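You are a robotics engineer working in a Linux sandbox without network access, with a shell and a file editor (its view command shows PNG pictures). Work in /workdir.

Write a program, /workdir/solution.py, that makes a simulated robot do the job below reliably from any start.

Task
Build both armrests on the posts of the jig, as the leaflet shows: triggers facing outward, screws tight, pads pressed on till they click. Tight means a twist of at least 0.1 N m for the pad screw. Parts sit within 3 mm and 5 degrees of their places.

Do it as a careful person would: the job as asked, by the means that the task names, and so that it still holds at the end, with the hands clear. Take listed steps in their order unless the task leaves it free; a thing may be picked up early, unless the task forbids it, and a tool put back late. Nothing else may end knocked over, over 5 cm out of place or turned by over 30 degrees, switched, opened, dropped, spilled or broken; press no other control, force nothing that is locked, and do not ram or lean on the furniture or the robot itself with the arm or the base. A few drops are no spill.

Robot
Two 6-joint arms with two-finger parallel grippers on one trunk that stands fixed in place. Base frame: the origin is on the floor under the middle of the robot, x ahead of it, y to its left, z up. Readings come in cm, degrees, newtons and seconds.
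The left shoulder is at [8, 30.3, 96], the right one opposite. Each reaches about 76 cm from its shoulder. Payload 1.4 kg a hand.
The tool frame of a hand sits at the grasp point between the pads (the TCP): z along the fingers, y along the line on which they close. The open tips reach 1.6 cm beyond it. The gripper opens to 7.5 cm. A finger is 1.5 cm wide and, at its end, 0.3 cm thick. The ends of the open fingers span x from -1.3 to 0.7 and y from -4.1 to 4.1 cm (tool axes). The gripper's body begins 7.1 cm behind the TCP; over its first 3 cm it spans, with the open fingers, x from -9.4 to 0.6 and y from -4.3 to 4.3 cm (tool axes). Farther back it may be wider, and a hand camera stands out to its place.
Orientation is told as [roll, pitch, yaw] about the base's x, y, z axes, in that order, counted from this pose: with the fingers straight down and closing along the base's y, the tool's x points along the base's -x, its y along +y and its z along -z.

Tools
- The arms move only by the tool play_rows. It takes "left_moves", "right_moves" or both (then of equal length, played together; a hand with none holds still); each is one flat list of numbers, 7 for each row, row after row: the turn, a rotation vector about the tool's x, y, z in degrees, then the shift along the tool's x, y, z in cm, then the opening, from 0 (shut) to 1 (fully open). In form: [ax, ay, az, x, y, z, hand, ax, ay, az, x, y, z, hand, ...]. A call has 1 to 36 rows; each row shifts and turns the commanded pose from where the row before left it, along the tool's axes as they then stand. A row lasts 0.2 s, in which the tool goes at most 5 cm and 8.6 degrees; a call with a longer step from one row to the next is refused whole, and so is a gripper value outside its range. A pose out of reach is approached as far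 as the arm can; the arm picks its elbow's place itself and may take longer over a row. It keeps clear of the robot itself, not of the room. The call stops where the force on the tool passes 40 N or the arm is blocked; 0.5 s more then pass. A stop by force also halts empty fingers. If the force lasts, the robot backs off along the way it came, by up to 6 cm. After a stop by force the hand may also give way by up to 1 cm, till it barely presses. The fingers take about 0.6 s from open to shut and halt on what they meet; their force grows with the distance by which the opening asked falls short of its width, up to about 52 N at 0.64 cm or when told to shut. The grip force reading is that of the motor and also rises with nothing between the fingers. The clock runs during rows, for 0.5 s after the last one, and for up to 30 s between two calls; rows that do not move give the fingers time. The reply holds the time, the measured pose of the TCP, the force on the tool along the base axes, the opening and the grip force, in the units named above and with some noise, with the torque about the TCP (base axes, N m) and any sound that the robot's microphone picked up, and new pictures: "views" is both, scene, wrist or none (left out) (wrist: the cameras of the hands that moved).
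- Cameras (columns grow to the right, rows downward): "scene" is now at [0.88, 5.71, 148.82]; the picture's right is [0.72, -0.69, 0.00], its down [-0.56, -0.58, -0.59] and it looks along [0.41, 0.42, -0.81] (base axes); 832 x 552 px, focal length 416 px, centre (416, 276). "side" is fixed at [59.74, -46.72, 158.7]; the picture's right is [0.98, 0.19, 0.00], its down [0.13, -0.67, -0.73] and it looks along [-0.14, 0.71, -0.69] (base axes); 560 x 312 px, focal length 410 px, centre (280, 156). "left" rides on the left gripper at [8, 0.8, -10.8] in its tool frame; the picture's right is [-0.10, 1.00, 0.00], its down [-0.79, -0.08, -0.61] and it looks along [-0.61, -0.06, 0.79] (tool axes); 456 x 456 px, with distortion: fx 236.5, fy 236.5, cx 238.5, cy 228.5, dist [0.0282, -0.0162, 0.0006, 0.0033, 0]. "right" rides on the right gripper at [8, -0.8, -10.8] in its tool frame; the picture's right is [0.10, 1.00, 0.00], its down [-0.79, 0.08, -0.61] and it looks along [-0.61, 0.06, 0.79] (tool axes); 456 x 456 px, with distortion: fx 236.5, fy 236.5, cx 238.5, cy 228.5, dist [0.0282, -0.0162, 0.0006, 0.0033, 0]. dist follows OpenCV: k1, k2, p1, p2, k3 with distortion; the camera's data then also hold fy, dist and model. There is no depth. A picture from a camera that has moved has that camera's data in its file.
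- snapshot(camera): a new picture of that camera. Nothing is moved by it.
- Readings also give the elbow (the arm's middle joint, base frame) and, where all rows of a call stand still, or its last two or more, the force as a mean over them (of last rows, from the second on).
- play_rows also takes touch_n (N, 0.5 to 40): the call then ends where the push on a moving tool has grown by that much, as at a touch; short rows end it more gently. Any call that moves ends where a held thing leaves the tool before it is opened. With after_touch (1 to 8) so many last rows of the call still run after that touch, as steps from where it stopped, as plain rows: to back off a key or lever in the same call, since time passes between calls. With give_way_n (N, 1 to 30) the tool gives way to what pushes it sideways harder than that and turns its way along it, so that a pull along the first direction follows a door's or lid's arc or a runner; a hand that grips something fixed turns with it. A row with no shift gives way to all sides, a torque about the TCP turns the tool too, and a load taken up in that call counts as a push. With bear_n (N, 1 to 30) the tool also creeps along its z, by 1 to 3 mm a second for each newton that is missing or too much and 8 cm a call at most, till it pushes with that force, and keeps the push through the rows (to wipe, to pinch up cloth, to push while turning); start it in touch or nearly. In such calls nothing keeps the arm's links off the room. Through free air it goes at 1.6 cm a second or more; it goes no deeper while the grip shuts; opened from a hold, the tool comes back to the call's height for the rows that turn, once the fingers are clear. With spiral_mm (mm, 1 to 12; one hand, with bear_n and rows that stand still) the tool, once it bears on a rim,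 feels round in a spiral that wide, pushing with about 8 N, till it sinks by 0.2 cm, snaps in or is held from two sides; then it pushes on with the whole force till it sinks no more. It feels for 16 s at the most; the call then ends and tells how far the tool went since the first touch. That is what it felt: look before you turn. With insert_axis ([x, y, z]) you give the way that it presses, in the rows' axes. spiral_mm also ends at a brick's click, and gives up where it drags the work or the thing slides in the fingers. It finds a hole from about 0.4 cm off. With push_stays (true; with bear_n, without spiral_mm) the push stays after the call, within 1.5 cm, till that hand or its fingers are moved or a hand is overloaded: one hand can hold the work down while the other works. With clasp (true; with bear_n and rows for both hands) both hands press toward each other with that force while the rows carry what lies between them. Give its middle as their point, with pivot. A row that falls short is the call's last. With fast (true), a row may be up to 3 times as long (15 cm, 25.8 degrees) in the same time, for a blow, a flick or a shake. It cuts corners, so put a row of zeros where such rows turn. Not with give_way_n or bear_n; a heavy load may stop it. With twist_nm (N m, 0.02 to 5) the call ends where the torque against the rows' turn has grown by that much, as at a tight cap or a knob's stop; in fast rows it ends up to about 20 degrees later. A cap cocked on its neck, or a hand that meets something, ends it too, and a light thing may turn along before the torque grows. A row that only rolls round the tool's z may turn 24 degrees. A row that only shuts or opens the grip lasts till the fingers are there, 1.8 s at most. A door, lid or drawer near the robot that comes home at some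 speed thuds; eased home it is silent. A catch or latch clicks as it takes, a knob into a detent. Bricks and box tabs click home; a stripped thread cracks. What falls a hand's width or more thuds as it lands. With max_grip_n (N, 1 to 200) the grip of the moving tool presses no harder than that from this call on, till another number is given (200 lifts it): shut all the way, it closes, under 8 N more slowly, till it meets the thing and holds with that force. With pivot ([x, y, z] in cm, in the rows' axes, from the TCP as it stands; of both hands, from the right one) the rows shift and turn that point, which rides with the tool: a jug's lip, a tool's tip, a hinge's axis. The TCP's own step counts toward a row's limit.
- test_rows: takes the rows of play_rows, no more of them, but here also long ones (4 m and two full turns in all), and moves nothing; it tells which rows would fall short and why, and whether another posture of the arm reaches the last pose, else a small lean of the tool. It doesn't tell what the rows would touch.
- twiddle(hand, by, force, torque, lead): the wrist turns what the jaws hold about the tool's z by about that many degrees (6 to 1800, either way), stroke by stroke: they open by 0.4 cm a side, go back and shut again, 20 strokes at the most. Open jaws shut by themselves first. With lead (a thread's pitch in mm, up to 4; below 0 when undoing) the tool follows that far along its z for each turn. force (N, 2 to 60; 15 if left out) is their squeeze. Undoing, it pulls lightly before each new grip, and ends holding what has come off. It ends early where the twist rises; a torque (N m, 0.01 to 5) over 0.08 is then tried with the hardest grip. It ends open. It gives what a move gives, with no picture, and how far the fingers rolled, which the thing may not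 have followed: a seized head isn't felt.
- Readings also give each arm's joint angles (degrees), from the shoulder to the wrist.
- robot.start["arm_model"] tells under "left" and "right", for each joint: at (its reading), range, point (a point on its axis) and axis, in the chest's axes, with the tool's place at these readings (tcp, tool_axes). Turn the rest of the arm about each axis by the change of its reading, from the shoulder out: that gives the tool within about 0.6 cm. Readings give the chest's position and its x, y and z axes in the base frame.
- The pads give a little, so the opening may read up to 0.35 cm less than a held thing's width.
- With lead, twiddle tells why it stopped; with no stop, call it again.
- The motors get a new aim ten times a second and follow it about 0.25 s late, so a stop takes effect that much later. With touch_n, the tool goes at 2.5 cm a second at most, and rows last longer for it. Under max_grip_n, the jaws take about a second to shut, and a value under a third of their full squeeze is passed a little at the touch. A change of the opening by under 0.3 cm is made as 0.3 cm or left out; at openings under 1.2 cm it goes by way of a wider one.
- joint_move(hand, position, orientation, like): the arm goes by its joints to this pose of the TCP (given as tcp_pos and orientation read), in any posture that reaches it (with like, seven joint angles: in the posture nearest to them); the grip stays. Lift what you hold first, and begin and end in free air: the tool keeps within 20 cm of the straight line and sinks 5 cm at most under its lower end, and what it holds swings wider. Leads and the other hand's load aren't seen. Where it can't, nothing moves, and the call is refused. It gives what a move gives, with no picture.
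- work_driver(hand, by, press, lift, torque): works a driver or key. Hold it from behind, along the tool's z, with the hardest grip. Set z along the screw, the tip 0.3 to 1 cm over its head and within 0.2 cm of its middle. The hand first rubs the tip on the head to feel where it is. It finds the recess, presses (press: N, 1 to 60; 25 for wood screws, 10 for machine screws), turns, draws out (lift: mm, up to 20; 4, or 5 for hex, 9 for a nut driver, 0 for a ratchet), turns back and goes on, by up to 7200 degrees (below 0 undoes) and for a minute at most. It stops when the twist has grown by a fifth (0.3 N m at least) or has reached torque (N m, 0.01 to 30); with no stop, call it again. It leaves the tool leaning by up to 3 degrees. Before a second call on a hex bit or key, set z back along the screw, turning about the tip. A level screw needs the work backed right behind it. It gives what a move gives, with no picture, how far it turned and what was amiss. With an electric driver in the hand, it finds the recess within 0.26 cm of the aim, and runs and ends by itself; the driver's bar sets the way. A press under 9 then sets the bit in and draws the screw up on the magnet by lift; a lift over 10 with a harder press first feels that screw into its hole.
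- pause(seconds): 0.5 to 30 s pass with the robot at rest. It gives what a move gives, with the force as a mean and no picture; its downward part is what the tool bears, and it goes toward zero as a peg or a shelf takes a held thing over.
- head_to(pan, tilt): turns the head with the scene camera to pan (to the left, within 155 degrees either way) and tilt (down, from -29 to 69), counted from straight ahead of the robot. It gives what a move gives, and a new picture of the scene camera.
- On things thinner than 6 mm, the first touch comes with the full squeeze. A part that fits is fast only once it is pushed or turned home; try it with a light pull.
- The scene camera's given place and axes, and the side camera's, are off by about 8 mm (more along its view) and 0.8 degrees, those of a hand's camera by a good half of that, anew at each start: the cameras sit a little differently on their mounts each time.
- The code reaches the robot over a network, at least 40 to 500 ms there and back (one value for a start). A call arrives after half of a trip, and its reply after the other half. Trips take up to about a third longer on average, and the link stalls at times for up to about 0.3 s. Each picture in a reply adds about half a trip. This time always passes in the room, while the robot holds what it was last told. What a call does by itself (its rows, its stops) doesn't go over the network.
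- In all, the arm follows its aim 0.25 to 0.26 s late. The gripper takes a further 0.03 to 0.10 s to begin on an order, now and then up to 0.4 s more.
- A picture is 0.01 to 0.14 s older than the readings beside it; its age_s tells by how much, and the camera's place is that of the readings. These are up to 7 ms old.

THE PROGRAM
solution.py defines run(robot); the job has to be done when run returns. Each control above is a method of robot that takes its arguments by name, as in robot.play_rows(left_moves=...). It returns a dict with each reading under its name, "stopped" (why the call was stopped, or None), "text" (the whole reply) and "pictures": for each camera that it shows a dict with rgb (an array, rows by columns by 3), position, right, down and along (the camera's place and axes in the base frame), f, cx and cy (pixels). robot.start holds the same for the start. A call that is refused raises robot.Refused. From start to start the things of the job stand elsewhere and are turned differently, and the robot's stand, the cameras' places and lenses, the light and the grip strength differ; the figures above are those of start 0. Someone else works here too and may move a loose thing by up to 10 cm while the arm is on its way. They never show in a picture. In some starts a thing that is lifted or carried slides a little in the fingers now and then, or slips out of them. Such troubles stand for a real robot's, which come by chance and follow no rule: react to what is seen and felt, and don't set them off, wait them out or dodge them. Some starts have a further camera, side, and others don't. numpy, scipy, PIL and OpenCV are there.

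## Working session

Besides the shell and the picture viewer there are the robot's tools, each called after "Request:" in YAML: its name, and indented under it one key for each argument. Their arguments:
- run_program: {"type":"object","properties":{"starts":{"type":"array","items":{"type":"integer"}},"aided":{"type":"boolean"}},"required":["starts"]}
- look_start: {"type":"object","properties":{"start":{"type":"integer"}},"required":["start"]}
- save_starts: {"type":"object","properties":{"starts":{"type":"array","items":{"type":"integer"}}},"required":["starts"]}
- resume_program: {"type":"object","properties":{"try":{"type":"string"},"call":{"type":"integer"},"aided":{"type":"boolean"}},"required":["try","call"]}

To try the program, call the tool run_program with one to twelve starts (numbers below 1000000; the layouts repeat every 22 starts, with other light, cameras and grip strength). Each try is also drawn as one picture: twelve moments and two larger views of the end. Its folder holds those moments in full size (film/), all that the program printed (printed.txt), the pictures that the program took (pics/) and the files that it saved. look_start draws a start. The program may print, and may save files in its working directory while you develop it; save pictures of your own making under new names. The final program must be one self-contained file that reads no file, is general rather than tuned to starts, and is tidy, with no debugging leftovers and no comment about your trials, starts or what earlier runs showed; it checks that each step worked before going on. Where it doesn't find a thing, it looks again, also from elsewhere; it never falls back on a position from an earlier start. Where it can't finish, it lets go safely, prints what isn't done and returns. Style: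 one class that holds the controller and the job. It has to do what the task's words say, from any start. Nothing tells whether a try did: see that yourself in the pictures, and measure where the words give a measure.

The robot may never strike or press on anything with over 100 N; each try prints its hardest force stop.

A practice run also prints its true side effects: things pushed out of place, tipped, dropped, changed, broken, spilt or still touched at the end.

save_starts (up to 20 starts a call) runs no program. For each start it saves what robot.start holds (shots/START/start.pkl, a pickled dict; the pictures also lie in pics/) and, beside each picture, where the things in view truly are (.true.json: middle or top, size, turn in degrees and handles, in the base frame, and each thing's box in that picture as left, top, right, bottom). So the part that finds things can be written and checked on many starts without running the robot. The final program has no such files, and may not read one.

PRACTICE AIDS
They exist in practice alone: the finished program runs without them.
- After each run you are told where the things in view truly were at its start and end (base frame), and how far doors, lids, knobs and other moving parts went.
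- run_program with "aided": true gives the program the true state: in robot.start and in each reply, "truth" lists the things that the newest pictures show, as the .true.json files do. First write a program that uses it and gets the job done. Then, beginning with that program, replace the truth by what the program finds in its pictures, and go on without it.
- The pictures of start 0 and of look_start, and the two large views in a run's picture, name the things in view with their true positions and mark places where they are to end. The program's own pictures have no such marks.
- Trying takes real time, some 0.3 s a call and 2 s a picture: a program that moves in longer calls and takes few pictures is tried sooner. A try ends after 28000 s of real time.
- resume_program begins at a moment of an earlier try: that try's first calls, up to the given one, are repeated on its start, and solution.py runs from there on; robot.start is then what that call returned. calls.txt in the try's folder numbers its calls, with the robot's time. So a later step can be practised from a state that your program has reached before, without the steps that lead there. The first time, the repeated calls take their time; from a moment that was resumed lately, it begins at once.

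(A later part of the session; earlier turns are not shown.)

```bash
cd /workdir && cat > t39.py <<'E'
from dv import *
arm=Record(side=1,base=shift(6,30,96))
for p in sorted(glob.glob('runs/024_*'))[:1]:
    R=pickle.load(open(p+'/id.pkl','rb'))
    for key in ((0,'short'),(0,'long'),(1,'short'),(1,'long')):
        t,r1,p1=map(np.array,zip(*R[key]))
        print(key)
        for a,b,c in zip(t,r1,p1): print(fmt(a[3:]-t.mean(0)[3:]),' '.join('%6.2f'%x for x in b-a),' | ',fmt(to_step(inv(forward(arm,a))@c)))
E
python3 t39.py
```

```text
(0, 'short')
[-0.27 0.12 0.07]  -0.12  -0.00   0.10   0.13  -0.08  -0.07  |  [0.14 -0.01 -0.02 0.06 0.08 -0.14]
[0.05 -0.05 0.09]  -0.08  -0.01   0.07   0.22  -0.04  -0.01  |  [0.13 -0.04 -0.03 0.15 0.17 -0.18]
[0.11 -0.05 -0.08]  -0.05  -0.02   0.09   0.17  -0.11  -0.01  |  [0.10 -0.07 -0.01 0.15 0.11 -0.17]
[-0.06 0.20 0.18]  -0.07  -0.01   0.09   0.17  -0.05   0.07  |  [0.12 -0.05 -0.02 0.14 0.20 -0.20]
[-0.09 -0.02 0.02]  -0.03  -0.02   0.09  -0.02   0.03   0.02  |  [0.06 0.00 -0.01 0.03 0.03 -0.03]
[0.40 0.07 0.11]  -0.06  -0.02   0.13   0.00  -0.03   0.06  |  [0.09 -0.03 -0.00 0.02 0.05 -0.13]
[0.01 -0.30 -0.16]  -0.07   0.00   0.09  -0.24  -0.14  -0.04  |  [-0.02 0.04 0.02 -0.06 -0.19 0.04]
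[0.01 -0.05 -0.12]  -0.06  -0.00   0.05  -0.03  -0.13  -0.00  |  [0.02 0.00 -0.00 0.11 -0.03 -0.05]
[-0.17 0.09 -0.12]  -0.05  -0.02   0.08   0.05  -0.13  -0.19  |  [0.06 -0.02 -0.01 0.12 0.00 0.08]
(0, 'long')
[-0.02 -0.21 0.07]  -0.09  -0.00  -0.00   0.11  -0.06  -0.02  |  [0.06 0.01 -0.03 0.05 0.05 -0.10]
[-0.24 0.08 0.04]  -0.04  -0.04   0.10   0.04  -0.25  -0.20  |  [0.02 -0.06 -0.01 0.24 -0.10 0.12]
[0.04 0.29 0.08]  -0.08  -0.05   0.10  -0.03  -0.04  -0.06  |  [0.05 0.02 -0.03 -0.02 0.00 0.02]
[0.16 -0.03 -0.16]  -0.07  -0.05   0.19  -0.17  -0.15  -0.09  |  [0.05 -0.01 0.00 0.07 -0.11 0.04]
[0.02 -0.29 -0.10]  -0.15  -0.04   0.23  -0.22  -0.16  -0.04  |  [0.09 0.03 -0.01 -0.03 -0.15 -0.06]
[-0.02 0.13 0.23]  -0.12  -0.03   0.23   0.04  -0.20  -0.07  |  [0.16 -0.06 -0.00 0.21 0.05 -0.15]
[-0.07 0.25 -0.31]  -0.18  -0.04   0.38   0.14  -0.24  -0.28  |  [0.29 -0.10 -0.01 0.35 0.17 -0.05]
[0.05 -0.09 0.31]  -0.10  -0.07   0.43  -0.06  -0.27  -0.16  |  [0.22 -0.13 0.03 0.30 0.04 -0.05]
[0.06 -0.13 -0.17]  -0.19  -0.04   0.40   0.02  -0.40  -0.30  |  [0.25 -0.11 0.01 0.34 0.03 -0.01]
(1, 'short')
[0.01 -0.07 0.16]  -0.21  -0.60   1.02  -0.52  -0.27  -0.14  |  [0.04 0.21 -0.03 0.16 0.05 -0.10]
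[0.07 -0.24 0.13]  -0.14  -0.58   1.02  -0.49  -0.11  -0.30  |  [0.07 0.21 -0.03 0.01 0.02 0.14]
[0.10 0.48 -0.21]  -0.14  -0.56   0.99  -0.33  -0.33  -0.22  |  [0.15 0.18 -0.04 0.15 0.31 0.18]
[-0.12 -0.10 0.10]  -0.19  -0.59   1.00  -0.20  -0.33  -0.22  |  [0.16 0.26 -0.05 0.03 0.34 0.18]
[-0.19 -0.09 -0.20]  -0.12  -0.62   1.62  -0.81  -0.15  -0.19  |  [0.30 0.24 0.13 -0.01 0.21 0.15]
[0.27 -0.04 -0.02]  -0.17  -0.63   1.53  -0.44  -0.21  -0.17  |  [0.36 0.33 0.09 -0.16 0.49 0.20]
[0.07 0.03 -0.24]  -0.17  -0.65   1.59  -0.68   0.01  -0.09  |  [0.27 0.33 0.12 -0.21 0.18 0.08]
[-0.20 -0.11 0.32]  -0.17  -0.64   1.57  -0.73  -0.04  -0.20  |  [0.25 0.31 0.12 -0.18 0.18 0.14]
[-0.02 0.15 -0.05]  -0.15  -0.60   1.50  -1.00  -0.17  -0.24  |  [0.17 0.18 0.14 0.05 0.01 0.08]
(1, 'long')
[0.04 0.35 0.02]  -0.25  -0.69   1.63  -0.70  -0.26  -0.22  |  [0.27 0.34 0.12 -0.10 0.33 0.11]
[-0.07 -0.05 0.02]  -0.18  -0.63   1.51  -0.50  -0.19  -0.04  |  [0.31 0.31 0.09 -0.16 0.39 0.06]
[-0.33 0.08 0.24]  -0.20  -0.69   1.57  -0.90  -0.23  -0.14  |  [0.18 0.24 0.10 0.03 0.13 -0.04]
[0.48 0.13 -0.25]  -0.17  -0.68   1.81  -0.69  -0.17  -0.27  |  [0.40 0.35 0.16 -0.18 0.39 0.33]
[-0.06 -0.14 0.23]  -0.21  -0.67   1.50  -0.53  -0.32  -0.27  |  [0.28 0.32 0.07 -0.02 0.43 0.26]
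[-0.42 0.18 0.01]  -0.24  -0.72   1.90  -0.57  -0.20  -0.05  |  [0.44 0.43 0.17 -0.31 0.57 0.13]
[0.31 -0.26 0.06]  -0.22  -0.71   1.87  -0.71  -0.07  -0.11  |  [0.37 0.41 0.18 -0.34 0.39 0.16]
[0.28 -0.24 -0.08]  -0.14  -0.72   1.78  -0.79  -0.22  -0.17  |  [0.35 0.27 0.12 -0.01 0.33 0.19]
[-0.21 -0.07 -0.25]  -0.12  -0.77   1.81  -0.80  -0.20  -0.11  |  [0.34 0.27 0.09 0.02 0.29 0.16]
```

```bash
cd /workdir && python3 - <<'E'
s=open('src/c_motion.py').read()
a=s.index("    def drive(");b=s.index("    def line_joints(")
s=s[:a]+'''    def drive(self, arm, path, learn=0.7, shake=True, push=None, **options):
        """Move through true joint angles. The large joints are led by their friction; a slight tremor frees the wrist of its own.

        Push is a point of the tool and the force that it is to exert."""
        aims, last, way = [], self.joints(arm), np.zeros(6)
        for q in path:
            moving = abs(q - last) > 0.03
            way, last = np.where(moving, np.sign(q - last), way), np.where(moving | (WRIST > 0), q, last)
            aim = last - arm.offset + np.where(way == 0, -arm.slack, way * (FRICTION_PLAY * (1 - shake * WRIST) + arm.backlash))
            if arm.held:
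                aim += self.lead(arm, last, apply(arm.grip, PARTS[arm.held.kind].middle), [0, 0, PARTS[arm.held.kind].weight])
            aims.append(aim + (self.lead(arm, last, *push) if push else 0))
        if shake:
            sizes = [0.75] * (len(aims) - 1) + TREMOR
            aims = [aims[min(k, len(aims) - 1)] + (-1) ** k * size * WRIST for k, size in enumerate(sizes)]
        reply = self.play(arm, aims, **{'hold': 1, **options})
        if not reply['stopped']:
            arm.aim += learn * np.maximum(abs(way), shake * WRIST) * (self.joints(arm) - last)
        return reply

'''+s[b:]
s=s.replace("reply = self.drive(arm, way[:-1] + [ease, goal], learn=1, **{'hold': 1, **options})","reply = self.drive(arm, way[:-1] + [ease, goal], learn=1, shake=False, **options)")
a=s.index("    def settle(");b=s.index("    def jaws(")
s=s[:a]+'''    def shoulder_arc(self, arm, point):
        """The way that a point of the tool goes for each degree of the shoulder joint."""
        spots = apply(forward(arm, self.joints(arm) + NUDGES[[0, 2]]), point)
        return (spots[1] - spots[0]) / NUDGES.max()

    def settle(self, arm, goal, point, over, tolerance=0.04, tries=8):
        """Hold a point of the tool so far over its place at the goal pose that the shoulder joint alone lowers it there."""
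        arc = self.shoulder_arc(arm, point)
        wanted = apply(goal, point) + over * arc / arc[2]
        tolerances = np.array([tolerance, tolerance, 0.06 + 0.15 * over, 0.9, 0.9, 0.9])

        def error(q):
            pose = forward(arm, q)
            miss = wanted - apply(pose, point)
            turn = Rotation.from_matrix(goal[:3, :3] @ pose[:3, :3].T).as_rotvec(degrees=True)
            return np.r_[miss[:2] - miss[2] * arc[:2] / arc[2], miss[2], turn] / tolerances

        for _ in range(tries):
            q = self.joints(arm)
            miss = error(q)
            self.note('  settle', miss * tolerances)
            if abs(miss).max() < 1:
                return True
            slope = np.array([miss - error(q + nudge) for nudge in NUDGES[1:]]).T / NUDGES.max()
            options = []
            for large in itertools.product((False, True), repeat=3):
                used = np.r_[large, [True] * 3]
                change = np.zeros(6)
                change[used] = np.linalg.solve(slope[:, used].T @ slope[:, used] + 0.3 * np.eye(used.sum()), slope[:, used].T @ miss)
                options.append((((miss - slope @ change) ** 4).sum() ** 0.5 + ((0.1 * slope[:, :3] * large) ** 2).sum(), change))
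            self.drive(arm, [q + min(options, key=first)[1]])
        return abs(error(self.joints(arm))).max() < 1

    def dip(self, arm, point, depth):
        """Lower a point of the tool with the shoulder joint alone."""
        turn = -depth / self.shoulder_arc(arm, point)[2]
        self.drive(arm, self.joints(arm) + np.outer([0.1, 0.4, 0.7, 1], [0, turn, 0, 0, 0, 0]), learn=0, shake=False)

'''+s[b:]
s=s.replace("slack=np.zeros(6), play=FRICTION_PLAY.copy(), read","slack=np.zeros(6), read")
open('src/c_motion.py','w').write(s)
s=open('src/a_geo.py').read()
s=s.replace("FRICTION_PLAY = np.array([0.25, 0.85, 0.2, 0.45, 0.35, 0.3])","FRICTION_PLAY = np.array([0.22, 0.8, 0.28, 0.35, 0.3, 0.3])\nWRIST = np.array([0, 0, 0, 1, 1, 1])\nTREMOR = [1.0, 0.9, 0.8, 0.65, 0.5, 0.4, 0]")
open('src/a_geo.py','w').write(s)
s=open('src/f_job.py').read()
s=s.replace("""        self.line(arm, shift(z=0.5) @ goal)
        self.settle(arm, goal)
""","""        self.line(arm, shift(z=0.6) @ goal)
        self.settle(arm, goal, FINGERTIPS, 0, 0.07)
""")
s=s.replace("self.settle(arm, shift(z=0.15) @ goal, tolerance=(0.2, 0.2, 0.1, 1, 1, 1))\n        self.line(arm, shift(z=-0.1) @ goal, learn=0)","self.settle(arm, goal, FINGERTIPS, 0.2, 0.2)\n        self.dip(arm, FINGERTIPS, 0.35)")
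a=s.index("    def insert(");b=s.index("    def inspect(")
s=s[:a]+'''    def insert(self, arm, move):
        part, seat = PARTS[arm.held.kind], move.seat

        def goal(height, aside=(0, 0)):
            return seat.host.pose @ shift(*aside, height) @ seat.offset @ inv(arm.grip)

        def tip():
            return apply(arm.grip, part.marks[0])

        def miss():
            return apply(inv(seat.host.pose) @ self.tool(arm), tip()) - apply(seat.offset, part.marks[0])

        def tell(tag):
            self.note(tag, miss(), to_step(inv(seat.host.pose @ seat.offset) @ arm.held.pose)[3:], 'lag', arm.aim - arm.read)

        self.travel(arm, goal(part.entry + 1.5))
        self.check_grip(arm, move.width)
        self.post_observer(arm, apply(arm.held.pose, part.marks))
        self.measure(arm, seat.host)
        self.line(arm, goal(part.entry + 0.7))
        for aside in SEARCH:
            for _ in range(3):
                self.settle(arm, goal(part.entry, aside), tip(), 0.25)
                before = miss()
                self.measure(arm, seat.host)
                tell('hover')
                if norm(miss() - before) < 0.05:
                    break
            self.settle(arm, goal(part.entry, aside), tip(), 0.25)
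            for _ in range(2):
                self.dip(arm, tip(), miss()[2] - part.entry + 0.35)
                tell('dipped')
                if miss()[2] < part.entry - 0.15:
                    break
            if miss()[2] < part.entry - 0.15:
                break
            self.dip(arm, tip(), -0.4)
        else:
            raise Trouble('the %s does not go in' % arm.held.kind)
        for _ in range(12):
            height = miss()[2]
            self.line(arm, goal(max(height - 1, move.release - 0.2)), step=0.3, learn=0.3 * (height - 1 > move.release), push=(tip(), [0, 0, -0.5]))
            tell('lowered')
            if miss()[2] > height - 0.05:
                break
        self.measure(arm, seat.host)
        tell('down')
        self.checkpoint('held')
        thing = arm.held
        if miss()[2] > part.entry - 0.3:
            raise Trouble('stuck')
        self.release(arm, [0, 0, 3.5])
        thing.pose, thing.loose = seat.host.pose @ shift(z=miss()[2] * 0) @ seat.offset, False

'''+s[b:]
open('src/f_job.py','w').write(s)
s=open('src/b1_shapes.py').read()
s=s.replace("DRIVER_STOWED =","FINGERTIPS = [0.1, 0, 1.1]\nSEARCH = [(0, 0)] * 2 + [(r * np.cos(a), r * np.sin(a)) for r, a in zip(0.04 * np.sqrt(np.arange(2, 16)), 2.4 * np.arange(14))]\nDRIVER_STOWED =")
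open('src/b1_shapes.py','w').write(s)
E
cat > x5.py <<'E'
from devb import *
import cfg
def run(robot):
    D=Dev(robot,cfg.state)
    try:
        if not cfg.state:
            D.set_up();D.note('jig',D.jig.pose[:3,3],yaw_of(D.jig.pose),*[a.offset for a in D.arms.values()]);D.survey()
            D.note('stock',[(t.kind,fmt(t.pose[:2,3])) for t in D.things if t.loose])
            D.posts=[Record(side=s,parts={}) for s in (1,-1)];D.checkpoint('setup')
        for kind in cfg.kinds:
            for k in range(sum(kind in p.parts for p in D.posts),2):
                thing,seat=D.mount(kind,[s for p in D.posts if kind not in p.parts for s in D.seats(kind,p)]);seat.post.parts[kind]=thing
                D.tell(kind,thing.pose[:3,3],'left');D.checkpoint(kind+str(k))
    except Exception: D.note(traceback.format_exc()[-700:])
    finally: D.save()
E
echo "state='/workdir/runs/021_start14/state_setup.pkl';kinds=('column',)" > cfg.py; sed -i 's/x6/x5/' solution.py
```

```text
(no output)
```

Request:
resume_program:
  try: "021_start14"
  call: 28
  aided: true

```text
start 14: the program ran to its end; ended at 330 s after 106 calls; force stops 0; side effects: ar column1 is still touched; picture: runs/025_start14/film.png
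truly, at the start (base frame, cm): arm column middle [54.2, 31.7, 78.2], turned -125.0 degrees; height trigger middle [42.3, 20.0, 74.8], turned -30.0 degrees; trigger spring middle [31.6, 13.2, 74.9], turned 105.0 degrees; pad plate middle [57.7, 21.4, 74.5], turned -102.0 degrees; arm column middle [57.4, -16.2, 78.2], turned 69.0 degrees; height trigger middle [43.8, -16.8, 74.8], turned 89.0 degrees; trigger spring middle [41.7, -26.1, 74.9], turned -49.0 degrees; pad plate middle [54.7, -25.4, 74.5], turned -86.0 degrees; pad screw middle [66.5, 13.4, 74.4], turned -91.0 degrees; pad screw middle [43.6, 14.0, 74.4], turned 78.0 degrees; arm pad middle [55.8, 49.9, 75.4], turned -115.0 degrees; pad screw middle [38.6, -12.0, 74.4], turned -152.0 degrees; arm pad middle [40.0, -36.8, 75.4], turned 82.0 degrees; short gas lift middle [36.6, 76.5, 84.1], turned -90.0 degrees; edge strip middle [54.1, -44.0, 74.4], turned -90.0 degrees; back slat middle [55.6, -49.0, 75.4], turned 0.0 degrees
truly, at the end (base frame, cm): arm column middle [55.6, -5.0, 81.7], turned -91.0 degrees; height trigger middle [42.3, 20.0, 74.8], turned -30.0 degrees; trigger spring middle [31.6, 13.2, 74.9], turned 105.0 degrees; pad plate middle [57.7, 21.4, 74.5], turned -102.0 degrees; arm column middle [57.4, -16.2, 82.3], turned 69.0 degrees; height trigger middle [43.8, -16.8, 74.8], turned 89.0 degrees; trigger spring middle [41.7, -26.1, 74.9], turned -49.0 degrees; pad plate middle [54.7, -25.4, 74.5], turned -86.0 degrees; pad screw middle [66.5, 13.4, 74.4], turned -91.0 degrees; arm pad middle [55.8, 49.9, 75.4], turned -115.0 degrees; pad screw middle [53.2, -26.9, 75.1], turned 69.0 degrees; arm pad middle [40.0, -36.8, 75.4], turned 82.0 degrees; way bar (green end pushed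 in: it drives in; red: o middle [69.5, -13.8, 84.8], slid to 0.5 (shut -0.5, open 0.5); electric cross screwdriver middle [70.0, -13.8, 89.9], turned -90.0 degrees; electric cross screwdriver shaft middle [70.1, -13.8, 79.5], turned to 0.0 degrees (shut 0.0, open 360.0); cross screwdriver middle [70.0, -22.3, 84.1], turned -90.0 degrees
truly, parts that move: electric cross screwdriver shaft turns from 0 (shut) to 360 (open) degrees: 0 at the start, 0 to 0 on the way, 0 at the end; way bar (green end pushed in: it drives in; red: o slides from -5 (shut) to 5 (open) mm: 5 at the start, 5 to 5 on the way, 5 at the end
```

```bash
cd /workdir && cat > nt.sh <<'E'
#!/bin/bash
# nt.sh run [grep -v pattern] [width]
d=$(ls -d runs/$1* | tail -1); grep -vE "${2:-^$}" $d/notes.txt | cut -c1-${3:-170}
E
chmod +x nt.sh; ./nt.sh 025
```

```text
29 move column left 1.22 True [-10 33 105 11 62 -38] [42 56 55 37 115 34]
30 pre-grasp 192.00 0.89 [-0.12 0.07 0.01 0.16 -0.04 -0.10] [-0.10 0.02 0.02 0.27 -0.23 -0.31]
32   settle [0.30 0.24 -0.31 0.22 -0.48 0.20]
33   settle [0.05 0.01 -0.03 -0.47 0.61 -0.20]
34 gripped [-0.01 0.04 0.04 0.69 0.23 -0.32] 3.76 51.10
39 measured [180 0.92 164 0.84] [0.02 -0.08 -0.03 -0.02 0.15 -0.01] [0.03 -0.10 0.02 0.39 0.12 0.37] [-0.07 0.02 0.07 0.07 -0.30 0.22] None
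40   settle [-0.20 -0.27 -1.02 0.25 0.50 -0.22]
41   settle [0.09 -0.06 -0.23 0.28 -0.52 0.19]
42   settle [-0.02 0.05 0.27 0.03 -0.94 0.05]
43   settle [-0.28 0.20 -0.98 1.03 0.38 -0.01]
44   settle [-0.12 0.12 -0.24 0.55 -0.26 0.11]
45   settle [-0.05 0.02 -0.19 0.35 -0.41 0.08]
46   settle [-0.24 0.13 0.25 0.14 -0.44 0.10]
47   settle [-0.07 0.14 -0.44 0.50 -0.44 0.18]
50 measured [180 0.89 158 0.87] [-0.01 -0.01 0.01 -0.18 -0.10 -0.09] [-0.13 0.29 0.15 -0.23 0.02 -0.21] [0.02 -0.00 0.03 0.02 -0.03 -0.07] None
50 hover [0.47 0.04 7.02] [-0.14 -0.58 0.46] lag [0.05 -0.42 0.55 -0.75 0.27 -0.02]
50   settle [-0.32 -0.17 -0.77 0.58 -0.14 -0.46]
51   settle [-0.11 -0.01 0.37 0.33 -1.15 0.04]
52   settle [-0.05 0.09 -0.14 0.72 -0.98 0.33]
53   settle [-0.08 0.01 -0.07 0.59 -0.90 0.20]
54   settle [0.05 -0.11 0.01 0.41 -1.16 0.01]
55   settle [-0.08 0.07 -0.26 0.82 -0.83 0.18]
56   settle [0.03 0.03 -0.20 0.71 -1.06 0.22]
57   settle [-0.03 0.07 0.10 0.64 -1.11 0.33]
60 measured [180 0.89 165 0.85] [-0.02 -0.01 0.03 -0.04 0.11 0.20] [-0.01 0.01 0.00 -0.01 -0.09 0.07] [0.04 0.02 0.01 -0.04 0.05 0.14] None
60 hover [0.03 0.08 5.99] [-1.28 -0.08 -0.57] lag [0.02 -0.34 -0.45 -0.50 0.25 0.06]
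60   settle [-0.03 -0.08 0.26 0.08 -1.28 0.57]
61   settle [0.01 -0.08 -0.44 0.67 -0.97 0.31]
62   settle [-0.16 0.09 0.11 0.84 -0.92 0.15]
63   settle [-0.16 0.07 -0.38 1.12 -0.73 0.31]
64   settle [-0.12 0.03 -0.43 1.06 -0.80 0.30]
65   settle [0.03 -0.05 0.10 0.69 -1.34 0.34]
66   settle [-0.10 0.14 -0.23 1.16 -0.99 0.52]
67   settle [-0.03 -0.04 -0.16 0.85 -1.17 0.31]
69 dipped [0.48 -0.26 5.97] [-0.98 -1.05 -0.05] lag [-0.04 0.37 0.29 -0.09 0.09 -0.00]
70 dipped [0.85 -0.58 5.95] [-0.58 -1.40 -0.06] lag [0.01 -0.20 1.34 -0.57 0.24 0.00]
71   settle [-1.13 0.83 -0.52 2.22 0.32 0.03]
72   settle [-0.23 0.16 -0.24 0.81 -1.51 0.44]
73   settle [-0.26 0.08 -0.28 0.86 -1.52 0.19]
74   settle [-0.09 -0.01 -0.34 0.76 -1.91 0.23]
75   settle [-0.17 0.10 -0.06 0.89 -2.02 0.21]
76   settle [-0.01 -0.12 0.16 0.40 -2.60 0.11]
77   settle [-0.27 0.19 -0.27 1.22 -2.20 0.25]
78   settle [-0.42 0.24 -0.41 1.29 -2.01 0.20]
81 measured [181 0.88 158 0.82] [0.03 0.01 -0.05 0.00 -0.17 -0.09] [0.03 -0.06 0.02 0.00 0.09 -0.11] [-0.00 0.02 0.03 0.05 0.04 -0.07] None
81 hover [0.42 -0.34 6.33] [-2.34 -1.28 -0.05] lag [0.08 -1.04 0.64 -0.36 0.22 0.04]
81   settle [-0.37 0.30 -0.08 1.29 -2.33 0.05]
82   settle [-0.48 0.28 0.19 0.99 -2.39 0.16]
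83   settle [-0.07 -0.04 0.78 -1.81 -2.01 -0.25]
84   settle [-0.08 -0.01 -0.26 -1.00 -1.32 -0.63]
85   settle [-0.20 0.13 -0.45 -0.67 -1.02 -0.60]
86   settle [-0.04 -0.03 0.80 -1.65 -2.08 -0.63]
87   settle [-0.12 0.16 -0.90 -0.38 -0.93 -0.48]
88   settle [-0.31 0.41 -0.43 -0.28 -1.01 -0.40]
91 measured [180 0.89 161 0.87] [-0.02 0.00 0.02 -0.03 -0.14 -0.02] [-0.01 -0.06 -0.05 0.09 0.02 0.05] [0.01 -0.00 0.01 -0.02 0.04 -0.01] None
91 hover [0.19 -0.13 6.32] [-1.51 1.26 0.58] lag [-0.02 -1.40 0.69 -0.77 0.21 -0.09]
91   settle [-0.15 0.09 -0.07 -1.26 -1.52 -0.58]
92   settle [-0.15 0.14 1.43 -2.09 -2.55 -0.55]
93   settle [-0.11 0.12 -0.29 -1.01 -1.47 -0.67]
94   settle [-0.17 0.14 1.49 -1.88 -2.38 -0.74]
95   settle [0.15 -0.17 -0.56 -1.21 -1.46 -0.55]
96   settle [0.19 -0.14 -0.16 -1.31 -1.85 -0.76]
97   settle [-0.13 0.08 -0.23 -1.10 -1.40 -0.66]
98   settle [-0.10 0.12 1.19 -1.94 -2.48 -0.62]
101 measured [180 0.88 161 0.89] [-0.00 -0.00 0.00 0.02 0.08 0.03] [-0.05 0.01 -0.05 0.04 -0.07 0.01] [0.01 0.01 -0.00 0.01 -0.01 0.03] None
101 hover [0.10 -0.10 6.45] [-1.74 1.29 0.55] lag [-0.01 -1.36 1.51 -0.74 0.27 -0.03]
101   settle [-0.03 0.03 -0.20 -1.28 -1.74 -0.55]
102   settle [-0.22 0.22 0.04 -1.09 -1.66 -0.69]
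103   settle [-0.14 0.13 1.29 -1.99 -2.55 -0.63]
104   settle [0.09 -0.07 -0.09 -1.43 -2.00 -0.71]
105   settle [-0.01 0.01 0.50 -1.70 -2.27 -0.72]
106   settle [-0.01 -0.01 -0.68 -1.03 -1.48 -0.76]
107   settle [-0.07 0.07 0.40 -1.54 -2.12 -0.72]
108   settle [-0.19 0.14 -0.27 -0.99 -1.41 -0.71]
110 dipped [-0.05 0.02 4.85] [-2.81 2.17 0.63] lag [-0.03 -0.64 0.34 -0.45 0.24 -0.08]
111 lowered [-0.03 -0.01 2.91] [-0.36 0.13 0.03] lag [-0.00 -1.41 -0.23 0.45 0.20 -0.06]
112 lowered [-0.04 -0.05 1.62] [-0.22 0.02 -0.04] lag [0.21 -1.20 0.32 -0.18 0.19 -0.03]
113 lowered [-0.03 0.00 0.17] [-0.29 0.21 -0.08] lag [0.09 0.23 0.42 -0.20 0.15 0.05]
114 lowered [0.04 -0.03 0.03] [0.13 -0.10 -0.06] lag [0.10 -0.70 0.22 -0.25 0.12 0.17]
115 lowered [0.08 -0.07 0.01] [0.17 -0.15 -0.07] lag [-0.00 0.81 0.02 -0.19 0.15 0.18]
117 measured [179 0.91 159 0.89] [-0.01 0.02 -0.01 0.00 -0.11 -0.34] [0.04 0.01 0.02 -0.20 0.21 0.11] [0.02 -0.03 0.04 -0.13 -0.00 0.02] None
117 down [0.05 -0.03 -0.03] [0.07 -0.15 0.23] lag [-0.00 0.81 0.02 -0.19 0.15 0.18]
117 CHECKPOINT held t=288 real=178
121 inspected [197 0.92 173 0.86] [-0.01 0.02 -0.05 0.00 0.18 -0.61]
122 TRUTH column [([55.6, -5.0, 81.7], -91.0, 0, {})]
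122 CHECKPOINT column0 t=294 real=184
125 move column right 2.41 True [24 39 101 3.59 122 35] [46 58 56 29 122 36]
126 pre-grasp 85.00 0.93 [-0.07 -0.01 0.01 -0.00 0.01 -0.16] [0.01 0.02 0.04 -0.09 -0.12 -0.02]
128   settle [0.13 0.00 -0.47 0.17 0.11 -0.06]
129   settle [-0.01 -0.03 0.12 0.39 -0.12 0.02]
130   settle [-0.11 -0.02 -0.01 0.42 0.27 0.00]
131   settle [0.04 0.06 0.09 0.53 -0.14 0.20]
132   settle [-0.00 0.06 0.02 0.46 0.06 0.32]
133 gripped [-0.00 0.05 -0.03 -0.51 0.22 0.09] 3.76 51.40
134 ", line 12, in run
    thing,seat=D.mount(kind,[s for p in D.posts if kind not in p.parts for s in D.seats(kind,p)]);seat.post.parts[kind]=thing
               ~~~~~~~^^^^^^^^^^^^^^^^^^^^^^^^^^^^^^^^^^^^^^^^^^^^^^^^^^^^^^^^^^^^^^^^^^^^^^^^^^^
  File "/tmp/SRC.py", line 1473, in mount
    self.insert(move.arm, move)
    ~~~~~~~~~~~^^^^^^^^^^^^^^^^
  File "/tmp/SRC.py", line 1413, in insert
    self.travel(arm, goal(part.entry + 1.5))
    ~~~~~~~~~~~^^^^^^^^^^^^^^^^^^^^^^^^^^^^^
  File "/tmp/SRC.py", line 924, in travel
    way = self.route(arm, goal)
  File "/tmp/SRC.py", line 916, in route
    raise Trouble('no free way for the %s arm' % arm.name)
devb.Trouble: no free way for the right arm
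134 END t=330 real=224 cpu=17
```

```bash
cd /workdir && cat > t37.py <<'E'
from dv import *
L=pickle.load(open('runs/%s/log.pkl'%sys.argv[1],'rb'));h=sys.argv[2];i0,i1=int(sys.argv[3]),int(sys.argv[4])
arm=Record(side=SIDES[h],base=shift(6,30*SIDES[h],96))
P=forward(arm,L[i0][3][h]['aim']);q0=L[i0][3][h]['read']
for i in range(i0+1,i1):
    c,k,d,s=L[i]
    if h+'_moves' in k:
        for r in np.reshape(k[h+'_moves'],(-1,7)): P=P@from_step(np.r_[r[3:6],r[:3]])
        a=inverse(arm,P);f=lambda v:' '.join('%6.2f'%x for x in v[:5])
        print(i,'cmd',f(a-q0),'| read',f(s[h]['read']-q0),'| lag',f(a-s[h]['read']))
E
python3 t37.py 025_start14 left 39 112
```

```text
40 cmd  -0.82  -1.31   1.52  -1.86   0.60 | read  -0.85  -0.11   0.32  -0.86   0.44 | lag   0.04  -1.20   1.21  -1.01   0.16
41 cmd  -0.67  -0.47   2.98  -2.88  -0.16 | read  -0.74   0.08   1.33  -1.27  -0.39 | lag   0.07  -0.55   1.65  -1.61   0.23
42 cmd  -0.56   0.80   2.44  -2.87  -0.11 | read  -0.75   1.48  -0.39  -0.38  -0.37 | lag   0.18  -0.68   2.83  -2.49   0.26
43 cmd  -0.56  -1.01   1.16  -2.65  -0.05 | read  -0.76   0.49  -0.69  -0.80  -0.22 | lag   0.20  -1.51   1.85  -1.85   0.17
44 cmd  -0.58  -0.30   2.53  -3.08  -0.14 | read  -0.74   0.48   0.64  -1.35  -0.37 | lag   0.16  -0.78   1.89  -1.73   0.24
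45 cmd  -0.55  -0.30   2.77  -3.02  -0.09 | read  -0.76   0.48   0.65  -1.12  -0.29 | lag   0.21  -0.78   2.12  -1.91   0.19
46 cmd  -0.58   0.71   2.37  -2.88  -0.11 | read  -0.71   1.28   0.20  -1.31  -0.19 | lag   0.13  -0.57   2.17  -1.57   0.08
47 cmd  -0.53  -1.18   2.01  -2.40  -0.22 | read  -0.75   1.10  -1.08  -0.09  -0.48 | lag   0.22  -2.28   3.09  -2.31   0.26
48 cmd  -0.58  -0.28   1.74  -2.45  -0.09 | read  -0.80   1.18  -1.88   0.43  -0.37 | lag   0.23  -1.46   3.62  -2.87   0.28
51 cmd  -0.62  -0.13   2.36  -2.61  -0.98 | read  -0.76   1.23   0.13  -0.79  -1.07 | lag   0.14  -1.37   2.23  -1.82   0.09
52 cmd  -0.59  -1.39   2.39  -2.69  -1.12 | read  -0.78   0.91  -0.36  -0.47  -1.38 | lag   0.19  -2.30   2.75  -2.22   0.25
53 cmd  -0.60  -0.54   1.90  -2.44  -1.04 | read  -0.80   0.80   0.01  -0.70  -1.16 | lag   0.20  -1.35   1.88  -1.74   0.12
54 cmd  -0.62  -0.63   2.24  -2.39  -1.12 | read  -0.77   0.83   0.02  -0.31  -1.09 | lag   0.15  -1.46   2.22  -2.08  -0.03
55 cmd  -0.60  -0.61   2.25  -2.55  -1.22 | read  -0.83   0.82  -0.37  -0.48  -1.27 | lag   0.23  -1.43   2.62  -2.07   0.05
56 cmd  -0.65  -0.60   2.53  -2.60  -1.22 | read  -0.83   0.80  -0.35  -0.24  -1.36 | lag   0.18  -1.39   2.88  -2.36   0.14
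57 cmd  -0.65  -0.60   2.80  -2.82  -1.13 | read  -0.86   0.80   0.31  -0.87  -1.40 | lag   0.21  -1.40   2.48  -1.94   0.27
58 cmd  -0.68  -0.61   2.61  -2.82  -1.06 | read  -0.89   0.80   0.55  -0.85  -1.30 | lag   0.20  -1.42   2.06  -1.97   0.24
61 cmd  -0.71  -1.70   2.87  -2.84  -1.18 | read  -0.92   0.44  -0.19  -0.22  -1.39 | lag   0.21  -2.14   3.06  -2.62   0.22
62 cmd  -0.74  -0.85   3.16  -3.29  -1.26 | read  -0.92   0.38   1.22  -1.65  -1.39 | lag   0.18  -1.23   1.94  -1.64   0.13
63 cmd  -0.75  -1.94   3.10  -3.18  -1.34 | read  -1.00   0.20   0.59  -1.21  -1.59 | lag   0.25  -2.14   2.52  -1.97   0.26
64 cmd  -0.83  -1.10   3.26  -3.16  -1.48 | read  -1.01   0.26   0.40  -0.97  -1.58 | lag   0.18  -1.36   2.86  -2.19   0.10
65 cmd  -0.83  -1.01   3.69  -3.29  -1.57 | read  -1.00   0.30   1.22  -1.18  -1.68 | lag   0.17  -1.31   2.47  -2.11   0.11
66 cmd  -0.83  -0.98   3.47  -3.42  -1.58 | read  -1.03   0.30   0.71  -1.28  -1.88 | lag   0.20  -1.28   2.76  -2.14   0.30
67 cmd  -0.85  -0.98   3.55  -3.28  -1.50 | read  -1.04   0.38   0.57  -0.83  -1.67 | lag   0.19  -1.36   2.97  -2.45   0.16
68 cmd  -0.86  -0.92   3.18  -3.18  -1.60 | read  -1.09   0.46  -0.41  -0.49  -1.72 | lag   0.23  -1.38   3.59  -2.69   0.13
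69 cmd  -0.91   1.21   2.13  -3.05  -1.58 | read  -1.05   1.76  -0.91  -0.92  -1.57 | lag   0.14  -0.56   3.04  -2.12  -0.00
70 cmd  -0.87   1.60   1.66  -3.50  -1.43 | read  -1.06   2.74  -2.47  -0.88  -1.58 | lag   0.19  -1.15   4.13  -2.62   0.15
71 cmd  -0.89   0.03   0.49  -3.67  -1.43 | read  -1.09   2.67  -3.71  -0.79  -1.59 | lag   0.20  -2.64   4.20  -2.88   0.17
72 cmd  -0.91   1.14  -0.65  -0.68  -1.73 | read  -1.13   2.70  -4.16   1.82  -1.96 | lag   0.21  -1.57   3.52  -2.50   0.23
73 cmd  -0.95   1.14  -1.02  -0.19  -1.78 | read  -1.19   2.72  -4.29   1.99  -1.89 | lag   0.24  -1.59   3.27  -2.17   0.11
74 cmd  -1.01   1.14  -1.13   0.23  -1.98 | read  -1.23   2.96  -5.10   2.92  -2.11 | lag   0.22  -1.82   3.96  -2.69   0.12
75 cmd  -1.06   1.39  -1.11   0.12  -2.11 | read  -1.27   3.16  -4.89   2.54  -2.26 | lag   0.21  -1.77   3.78  -2.42   0.15
76 cmd  -1.09   1.56  -1.44   0.43  -2.17 | read  -1.33   3.70  -5.76   3.64  -2.26 | lag   0.24  -2.14   4.32  -3.21   0.08
77 cmd  -1.16   2.05  -2.18   0.42  -2.36 | read  -1.43   4.26  -7.52   4.00  -2.67 | lag   0.28  -2.21   5.33  -3.57   0.31
78 cmd  -1.26   2.43  -3.58   1.08  -2.49 | read  -1.46   4.96  -9.07   4.67  -2.58 | lag   0.20  -2.53   5.49  -3.59   0.09
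79 cmd  -1.28   2.96  -4.81   1.93  -2.63 | read  -1.54   5.66  -9.92   5.20  -2.79 | lag   0.26  -2.70   5.10  -3.26   0.15
82 cmd  -1.37   3.60  -5.51   2.63  -2.69 | read  -1.57   6.16 -10.30   5.22  -2.68 | lag   0.20  -2.56   4.78  -2.59  -0.01
83 cmd   0.51   4.11  -5.94   3.38   0.52 | read  -0.07   6.96 -10.61   6.31   0.12 | lag   0.58  -2.85   4.66  -2.93   0.40
84 cmd   0.23   3.18  -6.11   3.49   0.30 | read  -0.16   6.49 -11.81   7.09   0.19 | lag   0.39  -3.31   5.70  -3.59   0.11
85 cmd   0.15   4.08  -6.58   3.53   0.20 | read  -0.18   6.73 -12.47   7.11   0.12 | lag   0.33  -2.65   5.89  -3.58   0.08
86 cmd   0.13   4.38  -6.37   3.73   0.13 | read  -0.20   7.09 -10.85   6.57   0.17 | lag   0.33  -2.71   4.48  -2.84  -0.03
87 cmd   0.10   3.03  -6.29   3.57   0.04 | read  -0.26   6.71 -13.48   7.82  -0.07 | lag   0.36  -3.69   7.19  -4.25   0.12
88 cmd   0.05   3.95  -6.99   3.36   0.13 | read  -0.32   7.49 -13.86   7.45  -0.22 | lag   0.37  -3.54   6.87  -4.10   0.36
89 cmd  -0.02   4.76  -7.14   4.13   0.29 | read  -0.31   8.55 -15.41   9.09   0.20 | lag   0.29  -3.80   8.28  -4.96   0.09
92 cmd   0.00   5.68  -7.73   4.61   0.27 | read  -0.28   9.69 -14.71   8.58   0.10 | lag   0.29  -4.01   6.98  -3.97   0.17
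93 cmd   0.02   4.62  -7.34   5.00   0.29 | read  -0.34   8.56 -15.98   9.48   0.10 | lag   0.36  -3.94   8.64  -4.47   0.20
94 cmd  -0.03   5.45  -7.69   5.08   0.34 | read  -0.31   8.39 -11.98   6.94   0.18 | lag   0.28  -2.94   4.29  -1.86   0.16
95 cmd  -0.01   3.08  -7.30   5.01   0.30 | read  -0.34   6.42 -12.40   8.09   0.17 | lag   0.34  -3.34   5.10  -3.08   0.13
96 cmd  -0.04   3.91  -6.51   4.18   0.26 | read  -0.29   6.92 -12.59   8.30   0.11 | lag   0.25  -3.01   6.08  -4.12   0.15
97 cmd   0.02   4.45  -6.53   3.82   0.29 | read  -0.31   8.18 -14.96   8.87   0.21 | lag   0.32  -3.73   8.43  -5.05   0.07
98 cmd   0.00   5.52  -7.27   4.37   0.23 | read  -0.33   9.52 -14.87   8.81   0.08 | lag   0.33  -4.00   7.60  -4.44   0.15
99 cmd  -0.02   4.77  -7.19   4.61   0.29 | read  -0.32   8.97 -16.58  10.04   0.13 | lag   0.30  -4.20   9.39  -5.44   0.16
102 cmd  -0.01   5.44  -8.16   4.62   0.31 | read  -0.30   9.93 -17.80  10.24   0.12 | lag   0.29  -4.50   9.64  -5.62   0.19
103 cmd   0.00   6.13  -8.84   4.93   0.36 | read  -0.33   9.96 -15.40   9.02   0.15 | lag   0.33  -3.82   6.56  -4.09   0.21
104 cmd  -0.02   4.55  -7.68   5.49   0.36 | read  -0.35   8.81 -16.16  10.15   0.14 | lag   0.33  -4.26   8.48  -4.66   0.22
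105 cmd  -0.05   5.27  -8.10   5.28   0.36 | read  -0.36   9.55 -16.28   9.96   0.18 | lag   0.31  -4.28   8.18  -4.67   0.17
106 cmd  -0.05   4.60  -8.16   5.28   0.37 | read  -0.36   9.19 -18.01  10.98   0.23 | lag   0.31  -4.59   9.86  -5.69   0.14
107 cmd  -0.05   5.50  -8.38   4.88   0.32 | read  -0.35   9.72 -16.78  10.07   0.15 | lag   0.29  -4.22   8.40  -5.19   0.18
108 cmd  -0.04   4.60  -8.40   4.88   0.33 | read  -0.35   8.97 -16.57   9.66   0.22 | lag   0.31  -4.38   8.17  -4.77   0.11
109 cmd  -0.05   5.40  -8.34   5.27   0.28 | read  -0.37  10.14 -17.95  10.83   0.09 | lag   0.32  -4.75   9.61  -5.56   0.19
110 cmd  -0.06   7.49  -9.29   5.26   0.26 | read  -0.35  11.57 -18.49  10.82   0.11 | lag   0.29  -4.08   9.20  -5.57   0.15
111 cmd  -0.02  -2.44  12.68 -10.82   0.07 | read  -0.34  -0.34  10.21  -9.46  -0.10 | lag   0.32  -2.10   2.47  -1.36   0.17
```

```bash
cd /workdir && python3 - <<'E'
s=open('src/c_motion.py').read()
a=s.index("    def drive(");b=s.index("    def line_joints(")
s=s[:a]+'''    def drive(self, arm, path, learn=0.8, shake=True, push=None, **options):
        """Move through true joint angles. The large joints are led by their friction; a slight tremor frees the wrist of its own.

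        Push is a point of the tool and the force that it is to exert."""
        aims, last, way, shaken = [], self.joints(arm), np.zeros(6), WRIST & shake
        rest = arm.read + np.clip(arm.aim - arm.load - arm.read, -0.5, 0.5)
        for q in path:
            moving = (abs(q - last) > 0.03) | shaken
            way, last = np.where(moving, np.copysign(1, q - last), way), np.where(moving, q, last)
            arm.load = self.lead(arm, last, *push) if push else np.zeros(6)
            if arm.held:
                part = PARTS[arm.held.kind]
                arm.load += self.lead(arm, last, apply(arm.grip, part.middle), [0, 0, part.weight])
            slack_aim = np.where(way == 0, rest, last - arm.offset + way * arm.backlash) + arm.load
            aims.append(slack_aim + way * FRICTION_PLAY * ~shaken)
        aims += [aims[-1]] * 2 + [slack_aim] * (len(TREMOR) - 3 if shake else 1)
        sizes = [0.75] * (len(aims) - len(TREMOR)) + TREMOR
        reply = self.play(arm, [aim + (-1) ** k * sizes[k] * shaken for k, aim in enumerate(aims)], **options)
        if not reply['stopped']:
            arm.aim += learn * abs(way) * (self.joints(arm) - last)
        return reply

'''+s[b:]
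a=s.index("    def settle(");b=s.index("    def dip(")
s=s[:a]+'''    def settle(self, arm, goal, point, low, high, tolerance=0.04, tries=10):
        """Hold a point of the tool between two heights over its place at the goal pose, so that the shoulder joint alone lowers it there."""
        arc = self.shoulder_arc(arm, point)
        wanted = apply(goal, point) + (low + high) / 2 * arc / arc[2]
        tolerances = np.array([tolerance, tolerance, (high - low) / 2, 1.2, 1.2, 1.2])

        def error(q):
            pose = forward(arm, q)
            miss = wanted - apply(pose, point)
            turn = Rotation.from_matrix(goal[:3, :3] @ pose[:3, :3].T).as_rotvec(degrees=True)
            return np.r_[miss[:2] - miss[2] * arc[:2] / arc[2], miss[2], turn] / tolerances

        for _ in range(tries):
            q = self.joints(arm)
            miss = error(q)
            self.note('  settle', miss * tolerances, q)
            if abs(miss).max() < 1:
                return True
            slope = np.array([miss - error(q + nudge) for nudge in NUDGES[1:]]).T / NUDGES.max()
            for large in ([], [0], [2], [0, 2], [1], [0, 1], [1, 2], [0, 1, 2]):
                used, change = large + [3, 4, 5], np.zeros(6)
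                change[used] = np.linalg.solve(slope[:, used].T @ slope[:, used] + 0.05 * np.eye(len(used)), slope[:, used].T @ miss)
                if abs(miss - slope @ change).max() < (0.5 if large else 0.9):
                    break
            self.drive(arm, [q + change])
        return abs(error(self.joints(arm))).max() < 1

'''+s[b:]
s=s.replace("slack=np.zeros(6), read","slack=np.zeros(6), load=np.zeros(6), read")
s=s.replace("""                arm.aim = arm.read.copy()
""","""                arm.aim, arm.load = arm.read.copy(), np.zeros(6)
""")
s=s.replace("np.outer([0.1, 0.4, 0.7, 1], [0, turn, 0, 0, 0, 0])","np.outer([0.33, 0.67, 1], [0, turn, 0, 0, 0, 0])")
open('src/c_motion.py','w').write(s)
s=open('src/a_geo.py').read()
s=s.replace("WRIST = np.array([0, 0, 0, 1, 1, 1])\nTREMOR = [1.0, 0.9, 0.8, 0.65, 0.5, 0.4, 0]","WRIST = np.arange(6) > 2\nTREMOR = [1.0, 0.9, 0.8, 0.65, 0.5, 0.4, 0, 0]")
open('src/a_geo.py','w').write(s)
s=open('src/f_job.py').read()
s=s.replace("self.settle(arm, goal, FINGERTIPS, 0, 0.07)","self.settle(arm, goal, FINGERTIPS, -0.12, 0.12, 0.08)")
s=s.replace("self.settle(arm, goal, FINGERTIPS, 0.2, 0.2)\n        self.dip(arm, FINGERTIPS, 0.35)","self.settle(arm, goal, FINGERTIPS, 0.1, 0.5, 0.2)\n        self.dip(arm, FINGERTIPS, 0.5)")
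s=s.replace("tip(), 0.25)","tip(), 0.12, 0.7)")
open('src/f_job.py','w').write(s)
s=open('src/e_plan.py').read()
s=s.replace("+ 0.02 * np.maximum(tilt - 25, 0)","+ 0.04 * np.maximum(62 - high[at][:, 2], 0) + 0.02 * np.maximum(tilt - 25, 0)")
open('src/e_plan.py','w').write(s)
s=open('devb.py').read()
s=s.replace("s.log*=s.n+1","s.log*=s.n+1;[vars(a).setdefault('load',np.zeros(6)) for a in s.arms.values()]")
open('devb.py','w').write(s)
s=open('x5.py').read()
s=s.replace("D.note(traceback.format_exc()[-700:])","D.note(traceback.format_exc()[-500:]);D.checkpoint('fail')")
open('x5.py','w').write(s)
E
cat > t40.py <<'E'
from dv import *
class R: start={}
D=Dev(R,'runs/025_start14/state_column0.pkl');L=pickle.load(open('runs/025_start14/log.pkl','rb'))
for h,a in D.arms.items():
    s=L[-1][3][h];a.read=s['read'];a.width=s['width'];a.slack=s['slack'];a.grip=s['grip']
a=D.arms['right'];a.opening=0
a.held=min(D.loose('column'),key=lambda t:norm(t.pose[:2,3]-[57,-16]))
print([(t.kind,fmt(t.pose[:3,3])) for t in D.things])
seat=D.seats('column',D.posts[0])[0]
goal=inverse(a,D.jig.pose@shift(z=7.5)@seat.offset@inv(a.grip));print(D.joints(a),goal,D.joints(D.arms['left']),D.clearance(a,np.array([D.joints(a),goal])))
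E
python3 t40.py
```

```text
[('jig', '[54 1.26 74]'), ('block', '[54 1.26 74]'), ('driver', '[69 -15 75]'), ('holder', '[69 -15 74]'), ('pad', '[54 49 74]'), ('pad', '[39 -38 74]'), ('column', '[54 -5.72 77]'), ('column', '[54 -16 74]'), ('plate', '[56 21 74]'), ('plate', '[54 -26 74]'), ('trigger', '[41 19 74]'), ('trigger', '[43 -18 74]'), ('screw', '[42 13 74]'), ('screw', '[38 -13 74]'), ('screw', '[66 13 74]'), ('spring', '[30 12 74]'), ('spring', '[41 -27 74]'), ('spring', '[76 -4.16 74]'), ('spring', '[70 37 74]'), ('spring', '[67 -50 74]'), ('spring', '[42 -50 74]')]
[ 23.97  33.76  97.97  11.22 121.8   35.59] [ 45.97  55.6   43.41  43.65 122.2   35.37] [-115.63   11.67   73.89   60.88   89.3    -0.15] [4.14 1.66]
```

```bash
cd /workdir && cat >> t40.py <<'E'
st=D.joints(a)
for r in ([0,-6,-2,4,0,0],[0,-12,2,6,0,0]):
    for p,q in ((st,st+r),(st+r,goal+r),(goal+r,goal)): print(fmt(D.clearance(a,np.linspace(p,q,12))),fmt(D.clearance(a,np.linspace(p,q,3),partner=False)))
print(D.route(a,goal))
E
python3 t40.py 2>&1 | tail -12
```

```text
[('jig', '[54 1.26 74]'), ('block', '[54 1.26 74]'), ('driver', '[69 -15 75]'), ('holder', '[69 -15 74]'), ('pad', '[54 49 74]'), ('pad', '[39 -38 74]'), ('column', '[54 -5.72 77]'), ('column', '[54 -16 74]'), ('plate', '[56 21 74]'), ('plate', '[54 -26 74]'), ('trigger', '[41 19 74]'), ('trigger', '[43 -18 74]'), ('screw', '[42 13 74]'), ('screw', '[38 -13 74]'), ('screw', '[66 13 74]'), ('spring', '[30 12 74]'), ('spring', '[41 -27 74]'), ('spring', '[76 -4.16 74]'), ('spring', '[70 37 74]'), ('spring', '[67 -50 74]'), ('spring', '[42 -50 74]')]
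[ 23.97  33.76  97.97  11.22 121.8   35.59] [ 45.97  55.6   43.41  43.65 122.2   35.37] [-115.63   11.67   73.89   60.88   89.3    -0.15] [4.14 1.66]
[4.14 4.33 4.27 4.20 4.15 4.17 4.26 4.43 4.65 4.76 4.73 4.72] [4.14 4.21 4.72]
[4.72 4.11 1.83 0.27 0.92 1.61 2.34 3.72 5.62 7.06 7.48 8.03] [4.72 1.97 8.03]
[8.03 7.45 6.86 6.28 5.69 5.10 4.52 3.93 3.35 2.77 2.21 1.66] [8.03 4.81 1.66]
[4.14 4.51 4.62 4.75 4.99 5.32 5.74 6.09 6.26 6.44 6.63 6.83] [4.14 5.53 6.83]
[6.83 5.16 3.34 2.63 3.33 4.06 4.86 5.73 7.09 8.72 10 11] [6.83 4.46 11]
[11 10 9.37 8.52 7.67 6.80 5.92 5.05 4.18 3.32 2.47 1.66] [11 6.36 1.66]
[array([ 23.97,  21.76,  99.97,  17.22, 121.8 ,  35.59]), array([ 45.97,  43.6 ,  45.41,  49.65, 122.2 ,  35.37]), array([ 45.97,  55.6 ,  43.41,  43.65, 122.2 ,  35.37])]
```

```bash
cd /workdir && echo "state='/workdir/runs/021_start14/state_setup.pkl';kinds=('column','trigger')" > cfg.py
```

```text
(no output)
```

Request:
resume_program:
  try: "021_start14"
  call: 28
  aided: true

```text
start 14: the program ran to its end; ended at 228 s after 53 calls; force stops 0; side effects: ar column1 is still touched; picture: runs/026_start14/film.png
truly, at the start (base frame, cm): arm column middle [54.2, 31.7, 78.2], turned -125.0 degrees; height trigger middle [42.3, 20.0, 74.8], turned -30.0 degrees; trigger spring middle [31.6, 13.2, 74.9], turned 105.0 degrees; pad plate middle [57.7, 21.4, 74.5], turned -102.0 degrees; arm column middle [57.4, -16.2, 78.2], turned 69.0 degrees; height trigger middle [43.8, -16.8, 74.8], turned 89.0 degrees; trigger spring middle [41.7, -26.1, 74.9], turned -49.0 degrees; pad plate middle [54.7, -25.4, 74.5], turned -86.0 degrees; pad screw middle [66.5, 13.4, 74.4], turned -91.0 degrees; pad screw middle [43.6, 14.0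, 74.4], turned 78.0 degrees; arm pad middle [55.8, 49.9, 75.4], turned -115.0 degrees; pad screw middle [38.6, -12.0, 74.4], turned -152.0 degrees; arm pad middle [40.0, -36.8, 75.4], turned 82.0 degrees; short gas lift middle [36.6, 76.5, 84.1], turned -90.0 degrees; edge strip middle [54.1, -44.0, 74.4], turned -90.0 degrees; back slat middle [55.6, -49.0, 75.4], turned 0.0 degrees
truly, at the end (base frame, cm): arm column middle [55.6, -5.0, 81.7], turned -89.0 degrees; height trigger middle [42.3, 20.0, 74.8], turned -30.0 degrees; trigger spring middle [31.6, 13.2, 74.9], turned 105.0 degrees; pad plate middle [57.7, 21.4, 74.5], turned -102.0 degrees; arm column middle [57.4, -16.2, 82.0], turned 69.0 degrees; height trigger middle [43.8, -16.8, 74.8], turned 89.0 degrees; trigger spring middle [41.7, -26.1, 74.9], turned -49.0 degrees; pad plate middle [54.7, -25.4, 74.5], turned -86.0 degrees; pad screw middle [66.5, 13.4, 74.4], turned -91.0 degrees; arm pad middle [55.8, 49.9, 75.4], turned -115.0 degrees; pad screw middle [53.2, -26.9, 75.1], turned 69.0 degrees; arm pad middle [40.0, -36.8, 75.4], turned 82.0 degrees; way bar (green end pushed in: it drives in; red: o middle [69.5, -13.8, 84.8], slid to 0.5 (shut -0.5, open 0.5); electric cross screwdriver middle [70.0, -13.8, 89.9], turned -90.0 degrees; electric cross screwdriver shaft middle [70.1, -13.8, 79.5], turned to 0.0 degrees (shut 0.0, open 360.0); cross screwdriver middle [70.0, -22.3, 84.1], turned -90.0 degrees
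truly, parts that move: way bar (green end pushed in: it drives in; red: o slides from -5 (shut) to 5 (open) mm: 5 at the start, 5 to 5 on the way, 5 at the end; electric cross screwdriver shaft turns from 0 (shut) to 360 (open) degrees: 0 at the start, 0 to 0 on the way, 0 at the end
```

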